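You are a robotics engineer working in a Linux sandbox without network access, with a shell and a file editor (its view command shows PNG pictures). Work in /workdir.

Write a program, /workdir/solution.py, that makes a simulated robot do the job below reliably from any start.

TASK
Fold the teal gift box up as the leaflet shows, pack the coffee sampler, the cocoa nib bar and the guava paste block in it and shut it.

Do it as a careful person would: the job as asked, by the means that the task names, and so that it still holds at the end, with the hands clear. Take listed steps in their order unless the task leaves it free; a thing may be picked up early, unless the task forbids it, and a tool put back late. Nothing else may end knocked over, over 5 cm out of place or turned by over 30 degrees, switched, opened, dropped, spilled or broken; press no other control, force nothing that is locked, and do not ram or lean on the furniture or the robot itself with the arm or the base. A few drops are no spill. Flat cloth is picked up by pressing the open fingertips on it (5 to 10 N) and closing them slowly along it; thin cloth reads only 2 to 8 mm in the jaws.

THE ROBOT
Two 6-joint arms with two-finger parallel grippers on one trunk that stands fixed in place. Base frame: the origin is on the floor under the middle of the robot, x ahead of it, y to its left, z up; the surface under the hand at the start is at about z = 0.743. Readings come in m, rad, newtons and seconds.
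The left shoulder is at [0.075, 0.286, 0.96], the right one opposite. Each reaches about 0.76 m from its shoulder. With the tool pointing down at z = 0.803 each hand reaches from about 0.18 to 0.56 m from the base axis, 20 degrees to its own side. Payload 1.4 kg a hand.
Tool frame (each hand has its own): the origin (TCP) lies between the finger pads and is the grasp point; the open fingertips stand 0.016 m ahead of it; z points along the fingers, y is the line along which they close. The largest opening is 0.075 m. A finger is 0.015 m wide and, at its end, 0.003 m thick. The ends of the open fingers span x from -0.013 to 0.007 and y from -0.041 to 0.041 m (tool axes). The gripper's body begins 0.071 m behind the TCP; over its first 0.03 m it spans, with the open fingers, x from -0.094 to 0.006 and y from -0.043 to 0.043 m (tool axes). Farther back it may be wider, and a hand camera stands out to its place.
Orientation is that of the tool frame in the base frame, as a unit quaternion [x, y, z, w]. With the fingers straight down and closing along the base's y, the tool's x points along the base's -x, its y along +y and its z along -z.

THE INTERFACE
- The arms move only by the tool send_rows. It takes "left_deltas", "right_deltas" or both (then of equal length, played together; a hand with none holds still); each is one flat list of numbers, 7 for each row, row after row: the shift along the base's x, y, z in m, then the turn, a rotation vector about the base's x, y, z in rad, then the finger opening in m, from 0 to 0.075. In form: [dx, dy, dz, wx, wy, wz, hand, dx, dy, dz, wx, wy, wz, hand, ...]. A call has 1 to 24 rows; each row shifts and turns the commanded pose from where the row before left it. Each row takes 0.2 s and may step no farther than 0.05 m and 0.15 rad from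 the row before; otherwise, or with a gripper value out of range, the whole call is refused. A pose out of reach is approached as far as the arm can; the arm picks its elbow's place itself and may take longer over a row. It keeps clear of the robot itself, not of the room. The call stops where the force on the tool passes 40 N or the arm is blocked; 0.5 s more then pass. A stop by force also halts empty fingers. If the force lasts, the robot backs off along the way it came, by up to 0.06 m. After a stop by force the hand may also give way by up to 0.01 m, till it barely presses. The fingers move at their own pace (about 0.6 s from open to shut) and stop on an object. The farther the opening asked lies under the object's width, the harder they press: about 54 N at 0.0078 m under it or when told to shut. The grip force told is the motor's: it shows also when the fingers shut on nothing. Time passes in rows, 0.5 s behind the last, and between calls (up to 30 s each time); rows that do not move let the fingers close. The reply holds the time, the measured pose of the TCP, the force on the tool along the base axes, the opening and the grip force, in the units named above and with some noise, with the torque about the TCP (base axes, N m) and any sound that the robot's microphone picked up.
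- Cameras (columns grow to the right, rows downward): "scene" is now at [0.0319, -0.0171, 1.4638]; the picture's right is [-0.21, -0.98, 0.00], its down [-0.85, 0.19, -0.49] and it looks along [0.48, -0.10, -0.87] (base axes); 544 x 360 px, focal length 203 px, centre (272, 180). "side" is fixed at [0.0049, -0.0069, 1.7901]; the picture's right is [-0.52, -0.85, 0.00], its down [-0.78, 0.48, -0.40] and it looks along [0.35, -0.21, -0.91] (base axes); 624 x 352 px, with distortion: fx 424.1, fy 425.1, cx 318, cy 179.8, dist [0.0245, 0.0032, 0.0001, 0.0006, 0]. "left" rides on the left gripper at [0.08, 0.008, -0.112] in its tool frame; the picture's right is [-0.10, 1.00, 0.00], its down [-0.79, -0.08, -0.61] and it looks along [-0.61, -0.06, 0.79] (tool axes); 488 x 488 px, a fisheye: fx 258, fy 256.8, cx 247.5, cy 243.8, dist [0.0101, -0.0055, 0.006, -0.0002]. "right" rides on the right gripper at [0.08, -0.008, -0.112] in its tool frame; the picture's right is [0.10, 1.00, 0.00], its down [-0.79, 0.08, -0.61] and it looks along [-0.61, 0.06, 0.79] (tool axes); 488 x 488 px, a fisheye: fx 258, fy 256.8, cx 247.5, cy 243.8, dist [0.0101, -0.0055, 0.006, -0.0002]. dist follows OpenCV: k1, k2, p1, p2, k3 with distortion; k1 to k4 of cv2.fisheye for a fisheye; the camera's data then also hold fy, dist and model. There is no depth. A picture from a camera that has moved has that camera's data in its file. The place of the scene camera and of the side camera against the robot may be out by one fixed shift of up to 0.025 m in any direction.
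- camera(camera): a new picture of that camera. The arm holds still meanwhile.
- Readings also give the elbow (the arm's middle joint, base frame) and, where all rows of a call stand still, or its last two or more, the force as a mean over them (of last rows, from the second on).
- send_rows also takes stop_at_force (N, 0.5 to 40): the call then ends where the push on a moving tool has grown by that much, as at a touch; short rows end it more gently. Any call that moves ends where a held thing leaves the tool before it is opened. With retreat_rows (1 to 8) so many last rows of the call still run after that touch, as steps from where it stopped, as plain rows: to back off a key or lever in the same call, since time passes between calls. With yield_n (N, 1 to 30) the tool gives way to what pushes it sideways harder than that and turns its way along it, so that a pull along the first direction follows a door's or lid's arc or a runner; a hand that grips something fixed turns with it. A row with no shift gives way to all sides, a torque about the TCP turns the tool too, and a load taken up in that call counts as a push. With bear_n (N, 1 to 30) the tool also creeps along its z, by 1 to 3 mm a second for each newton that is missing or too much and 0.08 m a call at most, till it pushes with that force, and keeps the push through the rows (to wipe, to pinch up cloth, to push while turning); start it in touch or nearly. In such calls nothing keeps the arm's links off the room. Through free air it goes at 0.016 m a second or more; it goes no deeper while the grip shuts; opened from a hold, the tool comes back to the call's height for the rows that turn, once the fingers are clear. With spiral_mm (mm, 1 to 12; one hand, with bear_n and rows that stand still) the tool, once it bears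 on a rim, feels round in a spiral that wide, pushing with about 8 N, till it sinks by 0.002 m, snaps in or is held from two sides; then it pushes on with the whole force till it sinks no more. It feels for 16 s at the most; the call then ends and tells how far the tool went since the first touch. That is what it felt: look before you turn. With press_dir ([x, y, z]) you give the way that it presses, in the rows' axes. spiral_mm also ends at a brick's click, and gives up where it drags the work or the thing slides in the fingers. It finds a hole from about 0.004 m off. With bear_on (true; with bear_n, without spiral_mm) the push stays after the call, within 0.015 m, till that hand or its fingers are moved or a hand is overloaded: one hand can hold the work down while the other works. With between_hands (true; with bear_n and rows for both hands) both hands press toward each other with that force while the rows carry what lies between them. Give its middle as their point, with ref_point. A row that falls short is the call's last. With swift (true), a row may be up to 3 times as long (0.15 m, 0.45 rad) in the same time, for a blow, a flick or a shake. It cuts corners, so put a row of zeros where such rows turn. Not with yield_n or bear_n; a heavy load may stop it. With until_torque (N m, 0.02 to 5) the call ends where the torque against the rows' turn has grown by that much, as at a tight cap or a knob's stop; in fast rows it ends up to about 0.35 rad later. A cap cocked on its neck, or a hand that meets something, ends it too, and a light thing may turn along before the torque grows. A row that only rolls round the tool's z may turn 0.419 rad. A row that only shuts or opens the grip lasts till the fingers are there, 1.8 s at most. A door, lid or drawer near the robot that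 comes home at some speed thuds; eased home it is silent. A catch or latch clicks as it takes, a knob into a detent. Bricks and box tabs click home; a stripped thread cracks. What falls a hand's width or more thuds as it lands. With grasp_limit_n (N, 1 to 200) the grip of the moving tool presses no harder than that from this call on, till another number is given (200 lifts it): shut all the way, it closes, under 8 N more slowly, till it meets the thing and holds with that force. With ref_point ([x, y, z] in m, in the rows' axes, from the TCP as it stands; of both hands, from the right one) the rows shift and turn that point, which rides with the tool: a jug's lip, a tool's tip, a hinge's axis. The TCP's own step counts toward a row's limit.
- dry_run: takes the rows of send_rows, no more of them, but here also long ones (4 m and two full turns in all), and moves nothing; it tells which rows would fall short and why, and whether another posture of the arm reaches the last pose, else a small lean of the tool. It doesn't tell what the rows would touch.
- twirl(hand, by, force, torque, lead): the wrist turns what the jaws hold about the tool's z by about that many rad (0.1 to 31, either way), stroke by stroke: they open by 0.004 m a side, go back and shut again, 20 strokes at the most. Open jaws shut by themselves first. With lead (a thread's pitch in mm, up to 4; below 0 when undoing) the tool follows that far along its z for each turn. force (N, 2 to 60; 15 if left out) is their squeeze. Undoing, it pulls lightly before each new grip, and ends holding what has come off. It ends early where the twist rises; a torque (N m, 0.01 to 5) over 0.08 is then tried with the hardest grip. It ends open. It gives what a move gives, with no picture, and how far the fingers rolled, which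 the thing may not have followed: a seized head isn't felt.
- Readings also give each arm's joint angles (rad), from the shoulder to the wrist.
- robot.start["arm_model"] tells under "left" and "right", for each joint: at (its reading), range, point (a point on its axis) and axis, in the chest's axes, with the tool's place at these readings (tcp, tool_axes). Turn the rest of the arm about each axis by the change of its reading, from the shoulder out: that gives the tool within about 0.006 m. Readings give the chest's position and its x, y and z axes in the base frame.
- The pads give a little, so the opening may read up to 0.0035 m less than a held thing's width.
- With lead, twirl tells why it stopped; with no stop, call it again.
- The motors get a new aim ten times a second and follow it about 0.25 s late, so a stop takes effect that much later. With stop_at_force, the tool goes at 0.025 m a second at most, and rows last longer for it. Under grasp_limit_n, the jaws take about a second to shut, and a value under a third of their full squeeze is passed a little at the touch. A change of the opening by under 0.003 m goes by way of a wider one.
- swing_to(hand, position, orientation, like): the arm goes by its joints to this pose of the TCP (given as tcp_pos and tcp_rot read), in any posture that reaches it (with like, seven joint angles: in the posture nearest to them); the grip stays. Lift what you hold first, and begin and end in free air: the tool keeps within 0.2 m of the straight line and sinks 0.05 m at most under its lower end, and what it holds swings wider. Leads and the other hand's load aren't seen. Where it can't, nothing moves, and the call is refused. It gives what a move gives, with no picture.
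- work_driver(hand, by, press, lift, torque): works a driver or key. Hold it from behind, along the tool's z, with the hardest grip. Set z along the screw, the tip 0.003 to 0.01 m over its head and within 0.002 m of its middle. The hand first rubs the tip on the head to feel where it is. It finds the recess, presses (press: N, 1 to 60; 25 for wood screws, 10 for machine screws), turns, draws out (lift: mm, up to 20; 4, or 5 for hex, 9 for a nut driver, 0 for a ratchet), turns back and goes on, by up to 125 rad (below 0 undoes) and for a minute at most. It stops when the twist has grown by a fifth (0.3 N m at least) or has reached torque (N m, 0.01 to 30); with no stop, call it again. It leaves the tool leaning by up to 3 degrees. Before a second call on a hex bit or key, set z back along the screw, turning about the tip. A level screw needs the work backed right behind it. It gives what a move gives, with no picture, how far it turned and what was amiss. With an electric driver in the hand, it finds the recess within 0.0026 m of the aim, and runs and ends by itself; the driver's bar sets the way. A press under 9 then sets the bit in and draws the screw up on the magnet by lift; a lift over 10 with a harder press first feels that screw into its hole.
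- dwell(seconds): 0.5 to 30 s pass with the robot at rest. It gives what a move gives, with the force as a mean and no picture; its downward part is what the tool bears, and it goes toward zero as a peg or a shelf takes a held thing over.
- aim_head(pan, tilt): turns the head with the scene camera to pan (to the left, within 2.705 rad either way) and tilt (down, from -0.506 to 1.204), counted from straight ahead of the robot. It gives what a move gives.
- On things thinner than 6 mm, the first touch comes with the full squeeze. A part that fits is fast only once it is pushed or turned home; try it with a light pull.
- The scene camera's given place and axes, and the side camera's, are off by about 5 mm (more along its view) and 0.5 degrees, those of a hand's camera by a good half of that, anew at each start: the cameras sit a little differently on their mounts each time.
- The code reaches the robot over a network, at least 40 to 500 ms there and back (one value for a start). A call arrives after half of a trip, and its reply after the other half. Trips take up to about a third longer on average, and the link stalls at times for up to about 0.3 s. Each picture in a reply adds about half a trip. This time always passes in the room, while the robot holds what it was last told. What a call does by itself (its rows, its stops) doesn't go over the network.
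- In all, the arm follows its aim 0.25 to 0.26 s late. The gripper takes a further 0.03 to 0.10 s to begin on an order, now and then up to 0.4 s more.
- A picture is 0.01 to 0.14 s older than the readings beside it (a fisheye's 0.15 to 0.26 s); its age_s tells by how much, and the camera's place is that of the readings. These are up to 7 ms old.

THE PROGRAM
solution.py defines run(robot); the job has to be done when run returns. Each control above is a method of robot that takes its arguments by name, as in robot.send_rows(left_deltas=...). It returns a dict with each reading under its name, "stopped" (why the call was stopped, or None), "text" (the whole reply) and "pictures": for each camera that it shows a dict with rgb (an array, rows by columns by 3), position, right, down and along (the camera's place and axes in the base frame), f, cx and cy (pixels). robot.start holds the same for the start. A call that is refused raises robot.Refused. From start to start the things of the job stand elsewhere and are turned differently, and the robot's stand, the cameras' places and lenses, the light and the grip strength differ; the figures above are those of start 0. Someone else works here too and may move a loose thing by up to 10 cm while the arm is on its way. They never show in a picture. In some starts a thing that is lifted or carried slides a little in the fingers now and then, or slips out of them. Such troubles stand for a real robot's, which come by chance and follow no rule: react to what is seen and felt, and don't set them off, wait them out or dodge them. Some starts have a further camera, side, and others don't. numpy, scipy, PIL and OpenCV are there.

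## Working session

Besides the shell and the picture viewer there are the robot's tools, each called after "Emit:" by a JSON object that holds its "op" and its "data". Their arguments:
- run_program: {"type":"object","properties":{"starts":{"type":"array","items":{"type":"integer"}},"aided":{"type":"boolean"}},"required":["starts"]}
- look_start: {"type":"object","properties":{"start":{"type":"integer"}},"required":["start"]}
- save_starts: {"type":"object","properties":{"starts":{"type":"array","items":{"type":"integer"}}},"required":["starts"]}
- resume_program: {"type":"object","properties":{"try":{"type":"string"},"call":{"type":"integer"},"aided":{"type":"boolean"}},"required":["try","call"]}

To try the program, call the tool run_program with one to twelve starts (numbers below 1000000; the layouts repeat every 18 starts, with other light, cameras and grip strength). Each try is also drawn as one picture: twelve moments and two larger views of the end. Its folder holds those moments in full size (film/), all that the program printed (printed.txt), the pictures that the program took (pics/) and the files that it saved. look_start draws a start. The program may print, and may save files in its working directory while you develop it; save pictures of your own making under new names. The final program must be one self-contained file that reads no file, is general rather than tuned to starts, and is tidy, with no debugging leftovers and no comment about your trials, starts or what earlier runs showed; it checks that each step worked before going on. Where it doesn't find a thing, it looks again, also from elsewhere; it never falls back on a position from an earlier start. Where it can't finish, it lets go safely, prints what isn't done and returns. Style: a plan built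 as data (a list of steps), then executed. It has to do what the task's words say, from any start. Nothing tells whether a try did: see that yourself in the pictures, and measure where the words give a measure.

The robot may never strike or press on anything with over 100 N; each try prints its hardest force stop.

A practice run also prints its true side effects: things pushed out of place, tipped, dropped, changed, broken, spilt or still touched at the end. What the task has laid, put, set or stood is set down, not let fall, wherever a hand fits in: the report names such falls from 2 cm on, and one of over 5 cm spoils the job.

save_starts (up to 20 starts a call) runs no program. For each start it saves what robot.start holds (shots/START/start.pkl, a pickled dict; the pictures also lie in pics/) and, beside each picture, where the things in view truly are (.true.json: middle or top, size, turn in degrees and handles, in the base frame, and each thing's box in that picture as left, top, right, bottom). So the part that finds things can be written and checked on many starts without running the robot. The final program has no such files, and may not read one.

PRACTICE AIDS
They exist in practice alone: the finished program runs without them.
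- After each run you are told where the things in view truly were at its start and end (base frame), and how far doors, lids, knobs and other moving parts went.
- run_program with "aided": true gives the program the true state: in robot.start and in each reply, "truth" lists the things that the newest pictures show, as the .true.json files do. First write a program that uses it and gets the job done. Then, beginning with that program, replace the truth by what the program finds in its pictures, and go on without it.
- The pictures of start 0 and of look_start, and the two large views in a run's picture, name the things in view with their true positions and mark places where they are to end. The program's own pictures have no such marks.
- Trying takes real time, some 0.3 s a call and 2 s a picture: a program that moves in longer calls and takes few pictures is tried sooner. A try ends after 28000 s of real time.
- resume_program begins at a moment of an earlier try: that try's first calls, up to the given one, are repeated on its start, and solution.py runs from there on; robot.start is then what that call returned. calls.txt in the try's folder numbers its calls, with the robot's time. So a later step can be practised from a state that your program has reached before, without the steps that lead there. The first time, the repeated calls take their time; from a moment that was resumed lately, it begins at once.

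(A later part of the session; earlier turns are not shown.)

```bash
cd /workdir/src; cat d2_walls.py; cat ../dev/dbg.py
```

```text
# ---------------------------------------------------------------- moving the box

def next_stroke(job, place):
    """Where one more stroke takes the flat blank on its way to the first working place."""
    change = offset(place, berth(np.clip(job.leaflet - 325, 300, 350)))
    goal = place + change / max(1, abs(change[2]) / 45, np.linalg.norm(change[:2]) / 130)
    goal[0] = min(goal[0], max(job.leaflet - 20 - (CARD.points @ rot_z(goal[2])[0, :2]).max(), 300))
    return goal


def drag(job, goal, press=10):
    """Both hands press on the card and slide it to a new place."""
    start = job.sight.place.copy()
    change = offset(start, goal)

    def spot(hand, t):
        return start[:2] + 1.1 * change[:2] * t + rot_z(change[2] * (t - 0.5))[:2, :2] @ [0, -SIDE[hand] * 100]

    def at(hand, t, Z, force=0, pull=0, floor=0):
        x, y = spot(hand, t)
        along = spot(hand, t + 0.01) - (x, y)
        way = job.way(hand, 0, 0, Z, nod=np.interp(x, [210, 300, 450, 600], [-30, 0, 0, 30]), lean=8, place=(x, y, -90), floor=floor)
        return way._replace(push=np.r_[along / (np.linalg.norm(along) + 1e-9) * force * pull, -force])

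    job.arms.swing({h: at(h, 0, 110) for h in HANDS})
    job.both(at, (0, 12), step=45)
    job.both(at, (0, -1, 0, 0, -9), (0, 3, press), step=10)
    job.both(at, *[(t, 3, press, 0.35) for t in np.linspace(0, 1, 5)], step=12)
    job.arms.settle(*HANDS, within=4)
    job.both(at, (1, 3, press))
    job.sight.place[:] = start + change
    job.arms.forget()
    job.both(at, (1, 6), (1, 20), (1, 110))


def on_front_wall(job, hand, grip=0, out=0, press=0, angle=None, place=None):
    a = angle or job.sight.folds['front']
    way = job.way(hand, 42, -61.5 - 38 * cos(a), 1.5 + 38 * sin(a), lean=36, roll=90, nod=90 - a, grip=grip, place=place)
    return drawn_back(way, out)._replace(push=np.array([0, 0, -press]))


def take_front_wall(job, hand):
    at = partial(on_front_wall, job, hand)
    job.arms.swing({hand: at(45, 120)})
    job.go(hand, at(45, 50))
    job.arms.settle(hand, within=2)
    job.go(hand, at(45), step=15)
    job.arms.settle(hand)
    job.go(hand, *[at()] * 4, grasp_limit_n=200)
    rep(job, 'front wall', hand)  #D
    if not 0.8 < job.arms.opening(hand) < 7:
        raise Trouble('the hand missed the front wall')


def carry_by_front(job, goal):
    """One hand takes the front wall and slides the box to a new place."""
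    hand = max(HANDS, key=lambda h: job.arms.margin(h, on_front_wall(job, h), on_front_wall(job, h, out=100)))
    at = partial(on_front_wall, job, hand)
    take_front_wall(job, hand)
    job.go(hand, at(0, 2), at(0, 2, place=goal), at(place=goal), step=10)
    job.sight.place[:] = goal
    job.arms.settle(hand, within=3)
    job.go(hand, *[at(40)] * 3, at(40, 100), step=15)


# ---------------------------------------------------------------- the first creases

def pinch(job, hand, X, Y, axis, sign, most, length, now, hold=9, meanwhile=None, **how):
    """Raises a flap that lies low: one fingertip pins the card behind the crease, the other takes the flap's edge.

    The hand then tilts about the first fingertip, by up to most degrees of lean or nod (axis).
    """
    span, press, level = 7 + length * cos(now), np.interp(now, [4, 18], [20, 12]), -3.2

    def at(Z, press=0, tilt=level, gap=75, grip=None, out=0):
        return job.way(hand, X + out, Y, Z, gap=gap, grip=grip, push=(0, 0, -press), floor=-9, **{axis: sign * tilt}, **how)

    rise = next((n for n in range(int(most), 0, -2) if job.arms.margin(hand, at(3, 0, n, span)) > 0.1), 0)
    job.go(hand, at(90), at(25))
    job.go(hand, at(9), step=10)
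    job.arms.settle(hand)
    job.go(hand, at(-1), at(-1), at(3, press), step=10)
    rep(job, 'land', hand, how['finger'])  #D
    grip = span - 15
    job.go(hand, *[at(3, press, level, span, grip)] * 4, grasp_limit_n=15)
    gap = job.arms.opening(hand)
    rep(job, f'shut {span:.0f}', hand, how['finger'])  #D
    job.go(hand, at(3, press, 8, gap, grip), at(3, 10, rise, gap - 3, grip), step=10 if now > 8 else 30)
    rep(job, f'risen {rise}', hand, how['finger'])  #D
    if now > 22 and sign < 0:
        gap, grip = grip - 8, grip - 12
        job.go(hand, *[at(3, 10, rise, gap, grip)] * 2)
    if meanwhile:
        meanwhile(now + rise - 8)
        low, out = rise, [at(10, 0, rise, out=25), at(28, 0, rise, out=65), at(80, 0, rise * 0.6, out=90)]
    else:
        job.arms.wait(hold)
        low = max(rise - 0.4 * (now + rise) - 2, 0)
        out = [drawn_back(at(28, 0, low), 30), at(110, 0, low * 0.4)]
    job.go(hand, at(3, 10, low, gap, grip), step=10)
    job.go(hand, at(3, 10, low, (gap + 75) / 2), *[at(3, 10, low)] * 2, at(4, 0, low), *out, grasp_limit_n=200)
    job.arms.forget()
    return 0.6 * (now + rise - 8)


def start_side_flap(job, hand):
    """Bends the end of a side flap up a little, so that a finger gets under it later."""
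    job.hover([OTHER[hand]])
    name = f'{hand} inner'
    job.sight.expect({name: pinch(job, hand, 160, 0, 'lean', -1, 42, 63, max(job.sight.folds[name], 0), hold=1, finger=-1)})


def start_back(job):
    now = max(job.sight.folds['back'], 0)
    job.hover(['left'])
    job.sight.expect({'back': pinch(job, 'right', 118, 53.5, 'nod', 1, min(56, 78 - now), 62, now, roll=90, finger=-1)})


def start_front(job):
    now = max(job.sight.folds['front'], 0)
    job.hover(['right'])
    job.sight.expect({'front': pinch(job, 'left', 62, -54.5, 'nod', -1, 44, 64, now, roll=90, finger=1)})


# ---------------------------------------------------------------- the front and back walls

def front_wall(job, top=149):
    """Grips the front wall and folds it far over, so that it springs back to upright."""
    hand, near = 'left', berth(332)

    def at(a, grip=0, r=35, out=0, press=0, place=None):
        return job.way(hand, 55 + max(r - 60, 0) * 0.3, -61.5 - r * cos(a) - out * sin(a), 1.5 + r * sin(a) - out * cos(a),
                       lean=42, roll=90, nod=90 - a, grip=grip, push=(0, 0, -press), place=place)

    now = job.sight.folds['front']
    first = min(now + 30, 88)
    out = np.interp(now, [58, 80], [12, 0])
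    job.hover(['right'])
    job.go(hand, at(90, 75, 120, 25), at(first, 75, 85, out), at(first, 75, 42, out), step=20)
    job.arms.settle(hand)
    job.go(hand, at(first, 50, 42, out), at(first, 25, 40, out / 2), *[at(first, 0, 36)] * 2, grasp_limit_n=200)
    rep(job, 'grip', hand)  #D
    job.go(hand, at(90, r=46), at(90, r=46, place=near), step=15)
    job.sight.place[:] = near
    job.arms.settle(hand)
    job.go(hand, *[at(90, r=32)] * 2, step=5)
    r = np.clip(job.tip(hand)[2] - 1, 30, 46)
    job.arms.forget()
    job.go(hand, *[at(a, r=r, press=(a - 90) / 8) for a in (105, 120, 135, top)])
    rep(job, 'over', hand)  #D
    job.sight.expect({'front': 86})
    job.arms.wait(10)
    job.go(hand, *[at(a, r=r) for a in (135, 120, 105, 88)])
    job.go(hand, *[at(88, 45, r)] * 3, at(88, 45, 110))


def back_wall(job, top=148):
    """Both hands grip the back wall by its ears and fold it far over."""
    far, now = berth(410), job.sight.folds['back']

    def at(hand, a, grip=0, out=0, press=0, up=0, place=None):
        r = 43 + up + max(out - 50, 0) * 0.5
        return job.way(hand, 133 + out, 61.5 + r * cos(a), 1.5 + r * sin(a) + np.interp(a, [70, 90], [0, 1]),
                       lean=52, roll=90, nod=a - 90, grip=grip, push=(0, 0, -press), place=place)

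    def take(a):
        a = np.clip(a, 60, 88)
        job.go('left', at('left', a, 75, 45), at('left', a, 75), step=15)
        job.go('left', *[at('left', a)] * 2, grasp_limit_n=200)
        rep(job, f'take {a:.0f}', 'left')  #D

    job.go('left', job.way('left', 220, -20, 150, lean=40, roll=90, gap=75), at('left', 80, 75, 100))
    if now < 55:
        pinch(job, 'right', 118, 53.5, 'nod', 1, min(52, 90 - now), 62, now, meanwhile=take, roll=90, finger=-1)
    else:
        take(now + 10)
    job.arms.move({'left': [at('left', 88)],
                   'right': [job.way('right', 230, 20, 110, lean=30, roll=90, gap=75), at('right', 88, 75, 100)]})
    job.go('right', at('right', 88, 75), step=15)
    job.go('right', *[at('right', 88)] * 2, grasp_limit_n=200)
    job.go('left', *[at('left', 88, 25)] * 3, *[at('left', 88)] * 4)
    rep(job, 'both', 'right')  #D
    job.both(at, (88, 0, 0, 0, 3), (88, 0, 0, 0, 3, far), step=15)
    job.sight.place[:] = far
    job.both(at, *[(a, 0, 0, (a - 88) / 30) for a in (105, 120, 135, top)])
    rep(job, 'over', 'right')  #D
    job.sight.expect({'back': 80})
    job.arms.wait(10)
    job.both(at, (130,), (115,), (100,), (86,))
    job.both(at, *[(86, 50)] * 3, (86, 50, 70))


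# ---------------------------------------------------------------- the ears

ENDS = {'back': 1, 'front': -1}

# The strokes that fold an ear: the ear's angles along each, and the hand's tilts at them.
# The first stroke on a back ear brings it forward, so that the hand stays clear of the wing above it.
EAR_STROKES = {
    'back': [([-18, 25, 72], dict(lean=[52, 55, 56], nod=[8, 8, 14], roll=[0, 0, 0])),
             ([15, 55, 100, 115, 130, 152], dict(lean=[46, 47, 46, 40, 30, 30], nod=[28, 24, 22, 30, 30, 30], roll=[80] * 6))],
    'front': [([-20, 25, 55, 80, 100, 115, 130, 150], dict(
        lean=[34, 35, 46, 48, 48, 48, 46, 42], nod=[20, 28, 22, 12, 3, 0, 0, -5], roll=[80, 80, 80, 80, 80, 75, 62, 60]))]}


def fold_ear(job, hand, wall):
    """A fingertip pushes an ear far in, so that it springs back to a right angle."""
    name, end = f'{hand} {wall} ear', ENDS[wall]

    def at(a, force=1, r=44, high=None, off=6):
        high = high or np.interp(a, [0, 75, 140], [21, 28, 16])
        return job.behind(hand, name, (95 + r, end * (61.5 + high)), {name: a}, force * max(a, 0) / 45, off, **ramp(a, angles, **tilts))

    for angles, tilts in EAR_STROKES[wall]:
        first, top = angles[0], angles[-1]
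        job.arms.swing({hand: at(first, 0, 100, 95, 9)})
        job.go(hand, at(first, 0, 75, 28, 9), at(first, 0, 44, 22, 9), step=20)
        job.go(hand, *map(at, np.linspace(first + 20, top, 9)), step=10)
        job.arms.settle(hand, within=4, most=8)
        rep(job, f'{wall} top', hand)  #D
        job.sight.expect({name: 0.61 * top})
        job.arms.wait(10 if top > 90 else 2)
        job.arms.trim[hand] *= 0.3
        rest = 0.5 * top
        job.go(hand, *[at(a, (a - rest) / (top - rest), high=20) for a in np.linspace(top - 10, rest, 4)], step=12)
        job.go(hand, drawn_back(at(rest, 0, 50, 25, 15), 90))


def back_ear(job, hand):
    """Folds a back ear in while the other hand holds the base down."""
    other = OTHER[hand]

    def pin(Z, press=0, floor=3):
        return job.way(other, 45 + max(Z, 0) * 0.3, -max(Z, 0) * sin(10), Z, lean=32, roll=90, nod=10, floor=floor,
                       push=(0, 0, -press))

    job.hover([hand])
    job.go(other, pin(110), pin(20))
    job.go(other, *[pin(-9, 0, -1)] * 2, pin(0, 14), step=10)
    fold_ear(job, hand, 'back')
    job.go(other, pin(0), pin(30), pin(110))


def front_ear(job, hand):
    """Folds a front ear in while the other hand holds the wall, leaning out so that the ear clears the floor."""
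    other = OTHER[hand]
    hold = partial(on_front_wall, job, other)
    job.hover([hand])
    take_front_wall(job, other)
    job.sight.expect({'front': 83})
    job.go(other, hold(press=3), step=8)
    fold_ear(job, hand, 'front')
    job.sight.expect({'front': 87})
    job.go(other, hold(), *[hold(40)] * 3, hold(40, 100), step=15)


# ---------------------------------------------------------------- the side walls

def on_side_flap(job, hand, X, Z, lean, nod, gap=0, inward=0, down=0):
    return job.way(hand, X, -12, Z, lean=lean, nod=nod, gap=gap, finger=-1, push=(-inward, 0, -down), floor=5)


def behind_side_flap(job, hand, a, force=2, r=None):
    r = r or 86 - a / 15
    return on_side_flap(job, hand, 98 + r * cos(a), 2 + r * sin(a), min(54, 70 - a / 2), 12 + a / 8, 0, force * sin(a), -force * cos(a))


def raise_side(job, hand):
    """Slides under a side flap and creases it, so that it stays half up and guides the ears in."""
    other = OTHER[hand]
    at, arc, hold = (partial(way, job, h) for way, h in ((on_side_flap, hand), (behind_side_flap, hand), (on_front_wall, other)))
    job.hover([hand])
    take_front_wall(job, other)
    job.go(other, hold(press=12, angle=82), step=8)
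    job.arms.swing({hand: at(260, 90, 56, 12)})
    job.go(hand, at(255, 22, 56, 12))
    job.go(hand, at(248, 8, 56, 12), step=10)
    job.arms.settle(hand, within=2)
    job.go(hand, at(205, 8, 56, 12), at(184, 10, 56, 12, 0, 1), step=10)
    job.arms.forget()
    job.go(hand, *map(arc, range(16, 89, 18)), step=10)
    rep(job, 'raised', hand, 1)  #D
    job.sight.expect({f'{hand} outer': 50, 'front': 84})
    job.arms.wait(7)
    job.go(hand, arc(70, 1), arc(52, 0), arc(38, 0), arc(32, 0, 150), step=15)
    job.go(other, hold(), *[hold(40)] * 3, hold(40, 100), step=15)


def on_back_ear(job, hand, grip=0, press=0, up=0, angle=None):
    a = angle or job.sight.folds['back']
    nod = 40 - (90 - a) * 0.5
    return job.way(hand, 94 + grip / 12, 61.5 + 26 * cos(a) - 38 * sin(a) - up * sin(nod) * 0.6,
                   1.5 + 26 * sin(a) + 38 * cos(a) + up, nod=nod, grip=grip, push=(0, 0, -press))


def square_walls(job, hand):
    """Sets the front and back walls upright, and goes on holding the back one by its ear in this hand."""
    other = OTHER[hand]
    ear, front = partial(on_back_ear, job, hand), partial(on_front_wall, job, other)
    job.hover([hand])
    take_front_wall(job, other)
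    job.go(other, front(press=6), step=8)
    job.arms.swing({hand: ear(44, 0, 110)})
    job.go(hand, ear(44, 0, 50))
    job.arms.settle(hand)
    job.go(hand, ear(44), step=15)
    job.arms.settle(hand)
    job.go(hand, *[ear()] * 4, ear(0, 3), grasp_limit_n=200)
    rep(job, 'ear', hand)  #D
    if job.arms.opening(hand) < 0.8:
        raise Trouble('the hand missed the back ear')
    job.go(hand, ear(0, 3, angle=82), ear(0, 8, angle=95), step=8)
    job.arms.settle(hand, within=4, most=10)
    job.go(other, front(press=6, angle=96), step=8)
    rep(job, 'square', hand); snap(job, 'scene', 'square'); rep(job, 'square', other)  #D
    job.sight.expect({'front': 90, 'back': 88})
    job.arms.wait(3)
    job.go(other, front(), *[front(40)] * 3, front(40, 100), step=15)


def roll_over(job, hand):
    """The shut fingers stand a side flap upright; then one keeps it so while the other rolls it over."""
    at, arc = partial(on_side_flap, job, hand), partial(behind_side_flap, job, hand)
    job.hover([hand])
    job.arms.swing({hand: arc(32, 0, 170)})
    job.go(hand, arc(25, 0, 90))
    job.go(hand, arc(40, 0), arc(56, 1), arc(72), arc(88), step=10)
    rep(job, 'raised', hand, 1)  #D
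    job.go(hand, *[at(96, 84, 22, 23, 54, 2)] * 3, at(76, 83, 33, 23, 54, 2), step=8)
    rep(job, 'spread', hand, 1)  #D
    job.go(hand, at(61, 71, 25, 25, 48, 2, 2), at(55, 55, 10, 25, 49, 1, 2), step=8)
    rep(job, 'half', hand, 1)  #D
    job.sight.expect({f'{hand} outer': 55, f'{hand} top': 45, f'{hand} inner': 60})
    job.go(hand, at(59, 36, 0, 25, 44, 0, 3), at(69, 26, 0, 25, 35, 0, 2), step=8)
    job.arms.wait(3)
    rep(job, 'rolled', hand, 1)  #D


def press_home(job, hand):
    """Squeezes a rolled wall and presses it down with the palm till its tabs click."""
    def at(Z, grip, press=0):
        return job.way(hand, 94.5, 29, Z, nod=47, grip=grip, push=(0, 0, -press))._replace(point=PALM)

    def astride(gap, Y=29, nod=47):
        return job.way(hand, 100 + (gap - 10) / 6, Y, 26, nod=nod, gap=gap, finger=1)

    heard = job.arms.heard
    job.go(hand, astride(32, 10, 35), step=8)
    for _ in range(3):
        job.go(hand, astride(26), step=8)
        job.go(hand, astride(18), *[at(26, 0)] * 7, grasp_limit_n=200)
        tab(job, 'squeezed', hand)  #D
        if not 4.5 < job.arms.opening(hand) < 15:
            raise Trouble(f'the {hand} side flap did not roll over')
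        for press, squeeze in ((10, 18), (18, 18), (21, 12), (21, 7), (21, 4)):
            job.go(hand, *[at(13, 0, press)] * 3, step=8, grasp_limit_n=squeeze)
            tab(job, f'palm{press}', hand)  #D
        job.go(hand, *[at(13, 26, 18)] * 3, at(20, 26, 3), grasp_limit_n=200)
        tab(job, 'open', hand)  #D
        if job.arms.heard > heard:
            job.clicked.add(hand)
            break


def side_wall(job, hand):
    """Rolls one side wall over the ears while the other hand holds the box."""
    other = OTHER[hand]
    if job.clicked:
        job.hover([hand])
        take_front_wall(job, other)
        job.go(other, on_front_wall(job, other, press=12, angle=91), step=8)
    else:
        square_walls(job, other)
    roll_over(job, hand)
    press_home(job, hand)
    job.arms.forget()
    for h in (hand, other):
        way = drawn_back(job.arms.way[h], 0)._replace(grip=40 if hand in job.clicked or h == other else 75)
        job.go(h, way, way, way, drawn_back(way, 90), step=15)
    job.sight.expect({'front': 88, 'back': 84})


import pickle, base64, zlib, traceback, sys
np.set_printoptions(precision=1, suppress=True, linewidth=220, legacy='1.25')
_LOG = []
def log(*a):
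    if not _LOG: _LOG.append(open('log.txt', 'w'))
    _LOG[0].write(' '.join(str(x) for x in a) + '\n'); _LOG[0].flush()
def print(*a): log('PRINT', *a)
def key(n): return n.replace('teal gift box ', '').replace(' wall top', ' top').replace(' wall', '').replace('lid wing', 'wing').replace(' flap', '')
def short(n): return ''.join(w[0] for w in n.split()).upper() if ' ' in n else n
class Spy:
    def __init__(s, robot, n0=0):
        s.rb = robot; s.start = robot.start; s.Refused = robot.Refused; s.last = dict(robot.start); s.n = n0; s.k = 0; s.tag = ''; s.job = None; s.T = {}; s.stage = ''; s.prev = {}
    def __getattr__(s, name):
        def call(**k):
            s.n += 1
            r = getattr(s.rb, name)(**k); s.last = {**s.last, **r}
            for t in r.get('truth') or []: s.T[key(t['name'])] = dict(t, n=s.n)
            if name == 'camera':
                s.k += 1; c = k['camera']; d = dict(s.last); d['pictures'] = {c: r['pictures'][c]}
                if s.job: d['state'] = s.job.sight.state.copy(); d['spread'] = np.float32(s.job.sight.spread)
                pickle.dump(d, open(f'shot{s.k:03d}_{s.tag or s.stage}_{c}.pkl', 'wb'))
            else:
                note = [l[:110] for l in r['text'].split('\n') if l and not l.startswith(('time', 'left_', 'right_', 'chest', 'head', 'left joints', 'right joints', 'stops so far'))]
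                if note: log(f"  !{s.n} t={s.last['time']:.0f}", *note)
            return r
        return call
def truth(j, age=0): return {n: t for n, t in j.robot.T.items() if t['n'] >= j.robot.n - age}
def true_place(j):
    b = j.robot.T.get('teal gift box'); return b and np.array([b['centre'][0] * 1e3, b['centre'][1] * 1e3, b['yaw']])
def true_good(j, n):
    b = j.robot.T.get(n); return b and f"true{np.array([*np.array(b['centre']) * 1e3 - [0, 0, 743], b['yaw']]).astype(int)}" + (f"tilt{b['tilt']}" if b['tilt'] else '')
def changed(j):
    out = []
    for n, t in sorted(truth(j).items()):
        if 'now' in t and abs(t['now'] - j.robot.prev.get(n, 0)) > 2.5: out.append(f"{short(n)}={t['now']:.0f}"); j.robot.prev[n] = t['now']
    return ' '.join(out)
def rep(j, tag='', hand=None, finger=0):
    b = j.robot.T.get('teal gift box')
    pos = f"{hand[0]}{j.tip(hand, finger).round().astype(int)} g{j.arms.opening(hand):.0f} F{(frame(j.sight.place)[1].T @ j.robot.last[hand + '_force']).round().astype(int)}" if hand else ''
    log(f"  {j.robot.n} {tag}", pos, b and f"box{true_place(j).astype(int)}" + (f" tilt{b['tilt']} z{b['centre'][2]}" if b['tilt'] else ''), changed(j))
def tab(j, tag, hand):
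    T = truth(j); t, i = (T.get(f'{hand} {n}', {}).get('now') for n in ('top', 'inner'))
    log(' ', j.robot.n, tag, j.tip(hand).round(), f"g{j.arms.opening(hand):.1f} gf{j.robot.last[hand + '_grip_force']} F{np.round(j.robot.last[hand + '_force'])} t={t} i={i} heard={j.arms.heard}")
def gauge(j):
    if true_place(j) is not None: j.gauge = offset(true_place(j), j.sight.place); log('gauge', j.gauge, 'errors', [np.degrees(j.arms.errors[h][:6]) for h in HANDS])
def compare(j):
    T = truth(j, 6); f = j.sight.folds; tp = true_place(j); seen = getattr(j, 'said', {}); j.said = dict(f)
    log(' look', j.sight.note, j.sight.place.round(), tp is not None and f"err{offset(tp, j.sight.place) - getattr(j, 'gauge', 0)}",
        ' '.join(f"{short(n)}={a:.0f}" + (f"({T[n]['now']:.0f})" if n in T else '') for n, a in f.items() if abs(a - seen.get(n, 0)) > 3 or n in T and abs(T[n]['now'] - a) > 5))
def snap(j, cam, tag): j.robot.tag = tag; j.robot.camera(camera=cam); j.robot.tag = ''
def note_margin(arms, h, ways):
    m = arms.margin(h, *ways)
    if m < 0:
        w = min(ways, key=lambda w: arms.margin(h, w)); f = sys._getframe()
        names = []
        while f and len(names) < 6: names.append(f'{f.f_code.co_name}:{f.f_lineno}'); f = f.f_back
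        log('  margin', h, round(m, 2), w.p.round(), np.array2string(joints_for(h, w.p, w.R, arms.errors[h])[0], precision=2), names[2:5])
def in_trouble(j, e):
    log('TROUBLE', repr(e)[:100], [f'{f.name}:{f.lineno}' for f in traceback.extract_tb(e.__traceback__)][1:-1])
    for h in HANDS: rep(j, 'exc', h); snap(j, h, 'exc')
    snap(j, 'scene', 'exc')
def save(j, name, index):
    a = j.arms; d = {k: v for k, v in j.__dict__.items() if k not in ('robot', 'arms', 'sight', 'table_views')}
    st = dict(n=j.robot.n, index=index, job=d, state=j.sight.state, spread=j.sight.spread, sent=a.sent, joints=a.joints, slack=a.slack, way={h: tuple(w) for h, w in a.way.items()}, reply={k: v for k, v in j.robot.last.items() if k != 'pictures'})
    pickle.dump(st, open(f'state_{name}.pkl', 'wb'))
def announce(j, step):
    i = PLAN.index(step); j.count = getattr(j, 'count', {}); j.count[i] = j.count.get(i, 0) + 1; name = f'{i}{"abcdefghijkl"[j.count[i] - 1]}'; j.robot.stage = name
    log(f"== {name} {step.aim} call {j.robot.n} t={j.robot.last['time']:.0f}"); save(j, name, i)
STATE = None; LAST = 99
def run(robot):
    spy = Spy(robot); st = STATE and pickle.loads(zlib.decompress(base64.b64decode(STATE[min(STATE, key=lambda t: abs(t - robot.start['time']))])))
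    if st: spy.start = {**st['reply'], **robot.start}; spy.last = dict(spy.start); spy.n = st['n']
    j = Job(spy); spy.job = j; first = 0
    if st:
        j.__dict__.update(st['job']); j.count = {}; j.sight.state[:] = st['state']; j.sight.spread = st['spread']; a = j.arms; first = st['index']
        a.sent, a.joints, a.slack, a.way = st['sent'], st['joints'], st['slack'], {h: Way(*w) for h, w in st['way'].items()}
    try:
        for step in PLAN[first:LAST + 1]: perform(j, step)
        log('FINISHED')
        if LAST + 1 < len(PLAN): announce(j, PLAN[LAST + 1])
    except Exception as e:
        log('EXC', repr(e)[:150], [f'{f.name}:{f.lineno}' for f in traceback.extract_tb(e.__traceback__)][1:])
    log('end t=', j.robot.last['time'])
```

```bash
cd /workdir; cat runs/068_start27/log.txt | cut -c1-220; ls runs/068_start27
```

```text
== 26a shut the lid call 650 t=1288
-- bring [347.   0. -90.]
  656 front wall l[ 42 -60  39] g3 F[-2 -2  1] box[359   2 -96] back=87 front=91 LBE=90 LI=90 LO=90 LT=90 LW=95 RI=99 RO=90 RT=80
 look (321, 0.85, 874) [346.   1. -91.] err[-0.6  2.  -0.3] RT=90(80) RI=90(99)
  670 nipped r[  6  40 157] g29 F[ 2 -7  2] box[354  -2 -92] RW=88 tuck=143
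  671 lid15 [-1. -1.  5.] r[ -1  12 153] g30 F[-3  6  0] box[333   3 -90] lid=3
  672 lid30 [ 1.  1. -3.] r[  1 -12 146] g30 F[-2  5  3] box[327   1 -90] back=90 lid=10
  673 lid45 [-3. -0. -7.] r[  0 -24 128] g31 F[-1  5  4] box[327   1 -90] lid=20 tuck=151
  674 lid58 [-4. -2. -3.] r[ -3 -34 102] g31 F[2 2 7] box[327   1 -90] lid=36
  675 lid68 [-3. -3. -9.] r[ -3 -39  91] g31 F[ 3 -2 11] box[327   1 -90] lid=45
  676 lid73 [-0. -7. -1.] r[ -7 -43  73] g31 F[1 0 6] box[333   5 -87] lid=66 tuck=153
  677 low [-6. -6. -9.] r[ -2 -46  73] g31 F[-4  1  1] box[329   1 -87] 
  678 off r[ -2 -25  90] g60 F[ 2 -1  4] box[323   1 -88] lid=71 tuck=120
  !679 t=1340 right hand out of reach, approached as far as the arm can: row 4 (row 4: the arm would meet the robot's body; 
  679 pressed r[  2 -27  72] g62 F[ 3 -2 19] box[323   1 -88] tilt2 z0.747 lid=84 tuck=117
 look (152, 0.88, 1013) [ 286. -158.  -89.] err[ 0.1  2.1 -0.3] front=92(86) back=91(90) lid=71(70) tuck=103(99) RT=90(80) RI=90(99)
EXC Trouble('it did not work in 1 tries') ['perform:1659']
end t= 1358.8
calls.txt
film
film.png
log.txt
pics
printed.txt
shot001_26a_left.pkl
shot002_26a_right.pkl
shot003_26a_scene.pkl
shot004_26a_left.pkl
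shot005_26a_right.pkl
shot006_26a_scene.pkl
solution.py
state_26a.pkl
```

View /workdir/runs/068_start27/film.png

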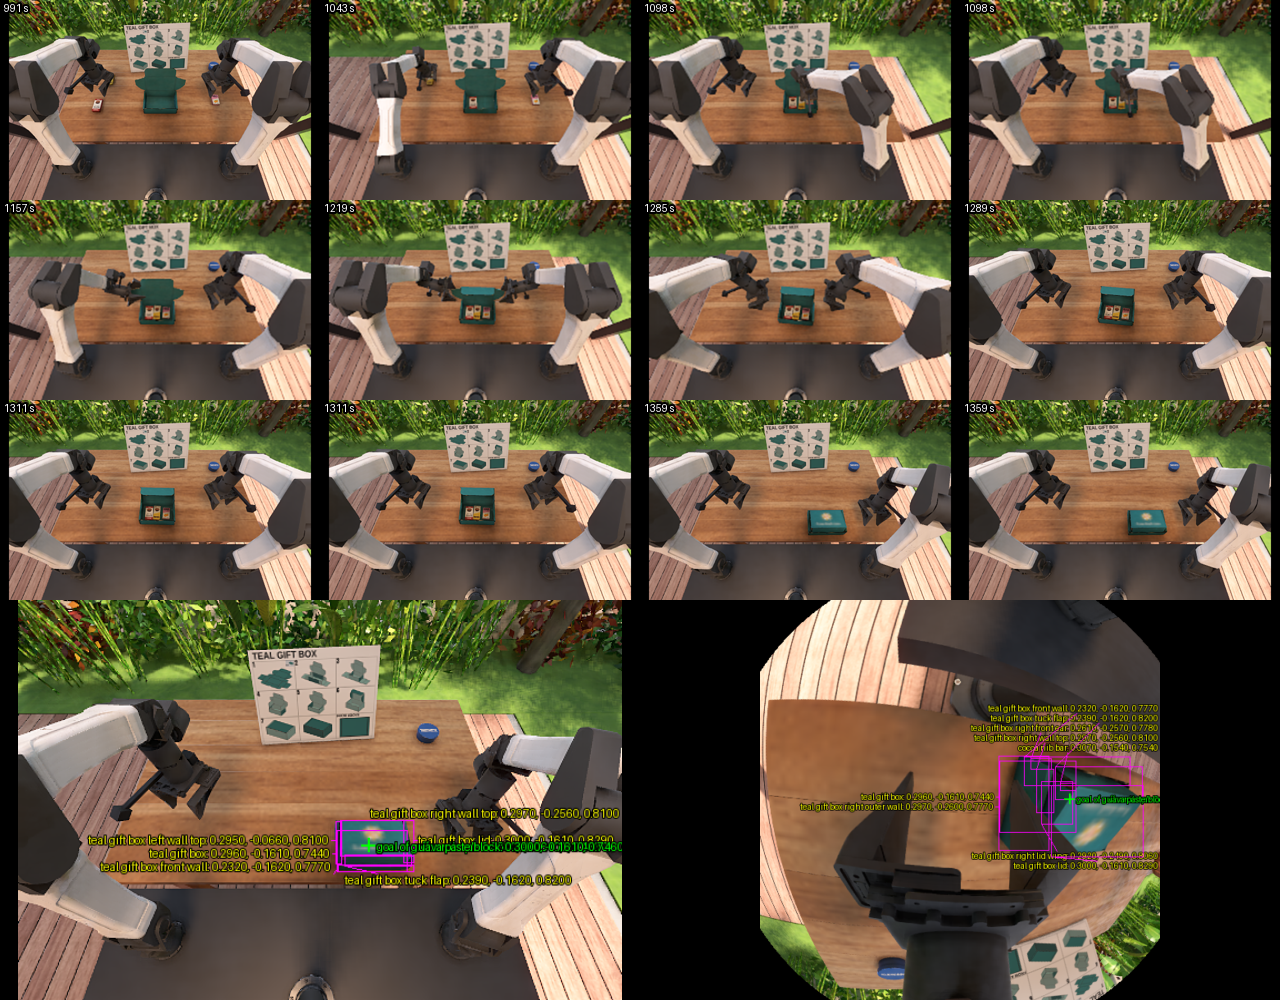

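```bash
cd /workdir; grep -n "== 26a" runs/067_start27/log.txt; sed -n '/== 26a/,$p' runs/067_start27/log.txt | cut -c1-220; sed -n '/^def shut/,/^def is_shut/p' runs/067_start27/solution.py | head -70; tail -20 runs/068_start27/calls.txt | cut -c1-200
```

```text
35:== 26a shut the lid call 650 t=1288
== 26a shut the lid call 650 t=1288
-- bring [347.   0. -90.]
  656 front wall l[ 42 -61  39] g3 F[-2 -2  2] box[357   2 -96] LW=95
 look (334, 0.88, 891) [345.   1. -91.] err[-0.1  1.7  0.4] RT=90(80) RI=90(99)
  669 nipped r[ 16  45 157] g28 F[ 1 -4  2] box[359  -4 -94] RW=88 tuck=145
  670 lid15 [-13.   4.   9.] r[ 14  27 149] g29 F[0 0 0] box[357  -4 -94] back=89 lid=7
  671 lid30 [-11.   5.   2.] r[ 14   2 140] g33 F[ 2 -1  1] box[351  -5 -97] lid=14
  672 lid45 [-6.  3. -7.] r[ 13 -18 128] g28 F[-3  7  0] box[ 346   -6 -100] lid=29 tuck=149
  !673 t=1332 stopped in row 3 (right hand): the held thing left the tool; the commanded pose is now the measured one
  674 lid60 [ -9.  -4. -14.] r[  6 -28 110] g30 F[1 1 6] box[ 347   -2 -100] lid=41
  675 lid72 [-10.  -7. -13.] r[  3 -30  88] g30 F[ 1 -1  6] box[ 348   -1 -100] lid=57
  677 off r[  7 -24  96] g60 F[ 4 -2  6] box[ 338   -7 -107] lid=68 tuck=112
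  !678 t=1339 right hand out of reach, approached as far as the arm can: row 5 (row 5: the arm would meet the robot's body; 
PRINT   trouble: the right hand fell short
TROUBLE Trouble('the right hand fell short') ['shut:1539', 'go:743']
  678 exc l[ 30 -74  23] g0 F[-2 -3  2] box[ 335  -12 -110] lid=91 tuck=96
  679 exc r[ 14 -70  57] g60 F[ 4 -3 21] box[ 335  -12 -110] 
  !685 t=1346 stopped in row 1 (right hand): the arm was blocked (hand on something outside); the commanded pose is now the 
PRINT   trouble while letting go: stopped in row 1 (right hand): the arm was blocked (hand on something outside); the commanded pose is now the measured one
 look (180, 0.87, 862) [ 335.  -10. -111.] err[-0.3 -0.   0.5] back=93(91) lid=78(91) tuck=110(96) RT=90(80) RI=90(99)
EXC Trouble('it did not work in 1 tries') ['perform:1650']
end t= 1368.7
def shut(job, top=132):
    """Pinches the tuck towards the lid, lowers the lid till the tuck is inside and presses it home."""
    hand = 'right'

    def on(panel, spot, tilt, tuck):
        R, t = folded({**job.sight.folds, 'lid': tilt + 90 - job.sight.folds['back'], 'tuck': tuck})[panel]
        return (R @ [0, spot, -1.5] + t)[1:]

    def nip(tilt, tuck, press=0, r=34, wider=0, up=0):
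        """One fingertip on the tuck, the other behind the lid, which leans forward by tilt."""
        nod = max(tilt - 90 + tuck / 2, -20)
        Y, Z = on('tuck', 246.1 + r, tilt, tuck) + rot_z(nod)[:2, :2] @ [-wider / 2, up + 4]
        span = (r * sin(tuck) - 1.5 * cos(tuck) + 1.5) / cos(tilt - nod)
        return job.way(hand, 10, Y, Z, lean=42, roll=90, nod=nod, finger=-1, gap=span + wider,
                       push=(0, press * sin(tilt), -press * cos(tilt)))

    def flat(tilt, nod, gap, press, up=0):
        Y, Z = on('lid', 246.1 - 24, tilt, 0)
        return job.way(hand, 10, Y, Z + 4 + up, lean=42, roll=90, nod=nod, finger=1, gap=gap,
                       push=(0, -press * cos(tilt), -press * sin(tilt)))

    def stop(off, out=0, up=0):
        return job.way(OTHER[hand], 30 + out, -66 - off, 25 + out * 0.3 + up, lean=45, nod=12, roll=90)

    now = job.sight.folds['tuck']
    job.arms.move({hand: [job.way(hand, 170, 25, 225, lean=42, roll=90, grip=60), nip(0, now, wider=20, up=24)],
                   OTHER[hand]: [stop(20, 130, 60), stop(14, 20), stop(1)]})
    job.arms.settle(*HANDS)
    job.go(hand, nip(0, now, wider=20, up=2), nip(-3, 95, 3, wider=8), nip(-3, 108, 6, wider=2), nip(-3, 122, 8), step=8)
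    job.arms.correct(hand)
    job.go(hand, nip(-3, 128, 8), *[nip(-3, top, 7)] * 3, step=8)
    rep(job, 'nipped', hand, -1)  #D
    for tilt in (15, 30, 45, 60, 72):
        job.arms.correct(hand)
        job.go(hand, nip(tilt, top, 5), step=8)
        rep(job, f'lid{tilt} {job.arms.miss(hand, job.arms.way[hand]).round()}', hand, -1)  #D
    job.arms.correct(hand)
    snap(job, 'scene', 'half')  #D
    job.go(hand, nip(73, 125, 2, 30), nip(74, 112, 0, 22), flat(74, 30, 34, 2), flat(75, 12, 60, 3), step=8)
    rep(job, 'off', hand, 1)  #D
    job.go(hand, flat(82, 12, 60, 5), flat(90, 12, 60, 10), flat(90, 12, 60, 16), step=8)
    job.sight.expect({'lid': 90, 'tuck': 91, 'back': 90})
    job.arms.wait(10)
    job.arms.move({hand: [flat(90, 12, 60, 0, 4), flat(90, 12, 60, 0, 70)], OTHER[hand]: [stop(14, 20), stop(20, 130, 60)]}, step=15)


# ---------------------------------------------------------------- the plan

HIGH_POSES = [((130, -20, 150), dict(lean=10)), ((110, 40, 110), dict(lean=25, roll=70))]
LOW_POSES = [((110, -40, 130), dict(lean=5)), ((170, 0, 50), dict(lean=-10)), ((90, -60, 60), dict(lean=20, roll=90)),
             ((120, 90, 60), dict(lean=35, nod=15))]


def get_bearings(job):
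    """Finds the blank, the leaflet and the goods, and learns the arms' errors."""
    job.hover(HANDS, 290, 0, 200, roll=0, place=berth(300))
    job.find_blank()
    job.calibrate(HIGH_POSES + LOW_POSES[1:], berth(np.clip(job.sight.place[0], 320, 400)))
    gauge(job)  #D
    job.survey(list(GOODS))
    job.robot.aim_head(pan=0, tilt=1.05)
    job.leaflet = np.median([find_leaflet(view) for view in job.table_views[2::3] + [job.find_blank()]])
    log('leaflet', job.leaflet, [find_leaflet(view) for view in job.table_views])  #D


def slide_blank(job):
    drag(job, next_stroke(job, job.sight.place))


def blank_in_place(job):
667 1320.2 s send_rows
668 1321.1 s send_rows
669 1323.2 s send_rows
670 1324.7 s send_rows
671 1326.6 s send_rows
672 1328.3 s send_rows
673 1330.0 s send_rows
674 1331.7 s send_rows
675 1332.9 s send_rows
676 1334.0 s send_rows
677 1334.9 s send_rows
678 1338.0 s send_rows
679 1339.5 s send_rows
680 1350.2 s dwell
681 1352.2 s send_rows
682 1355.2 s send_rows
683 1355.4 s camera
684 1355.7 s camera
685 1358.8 s send_rows
686 1359.0 s camera
```

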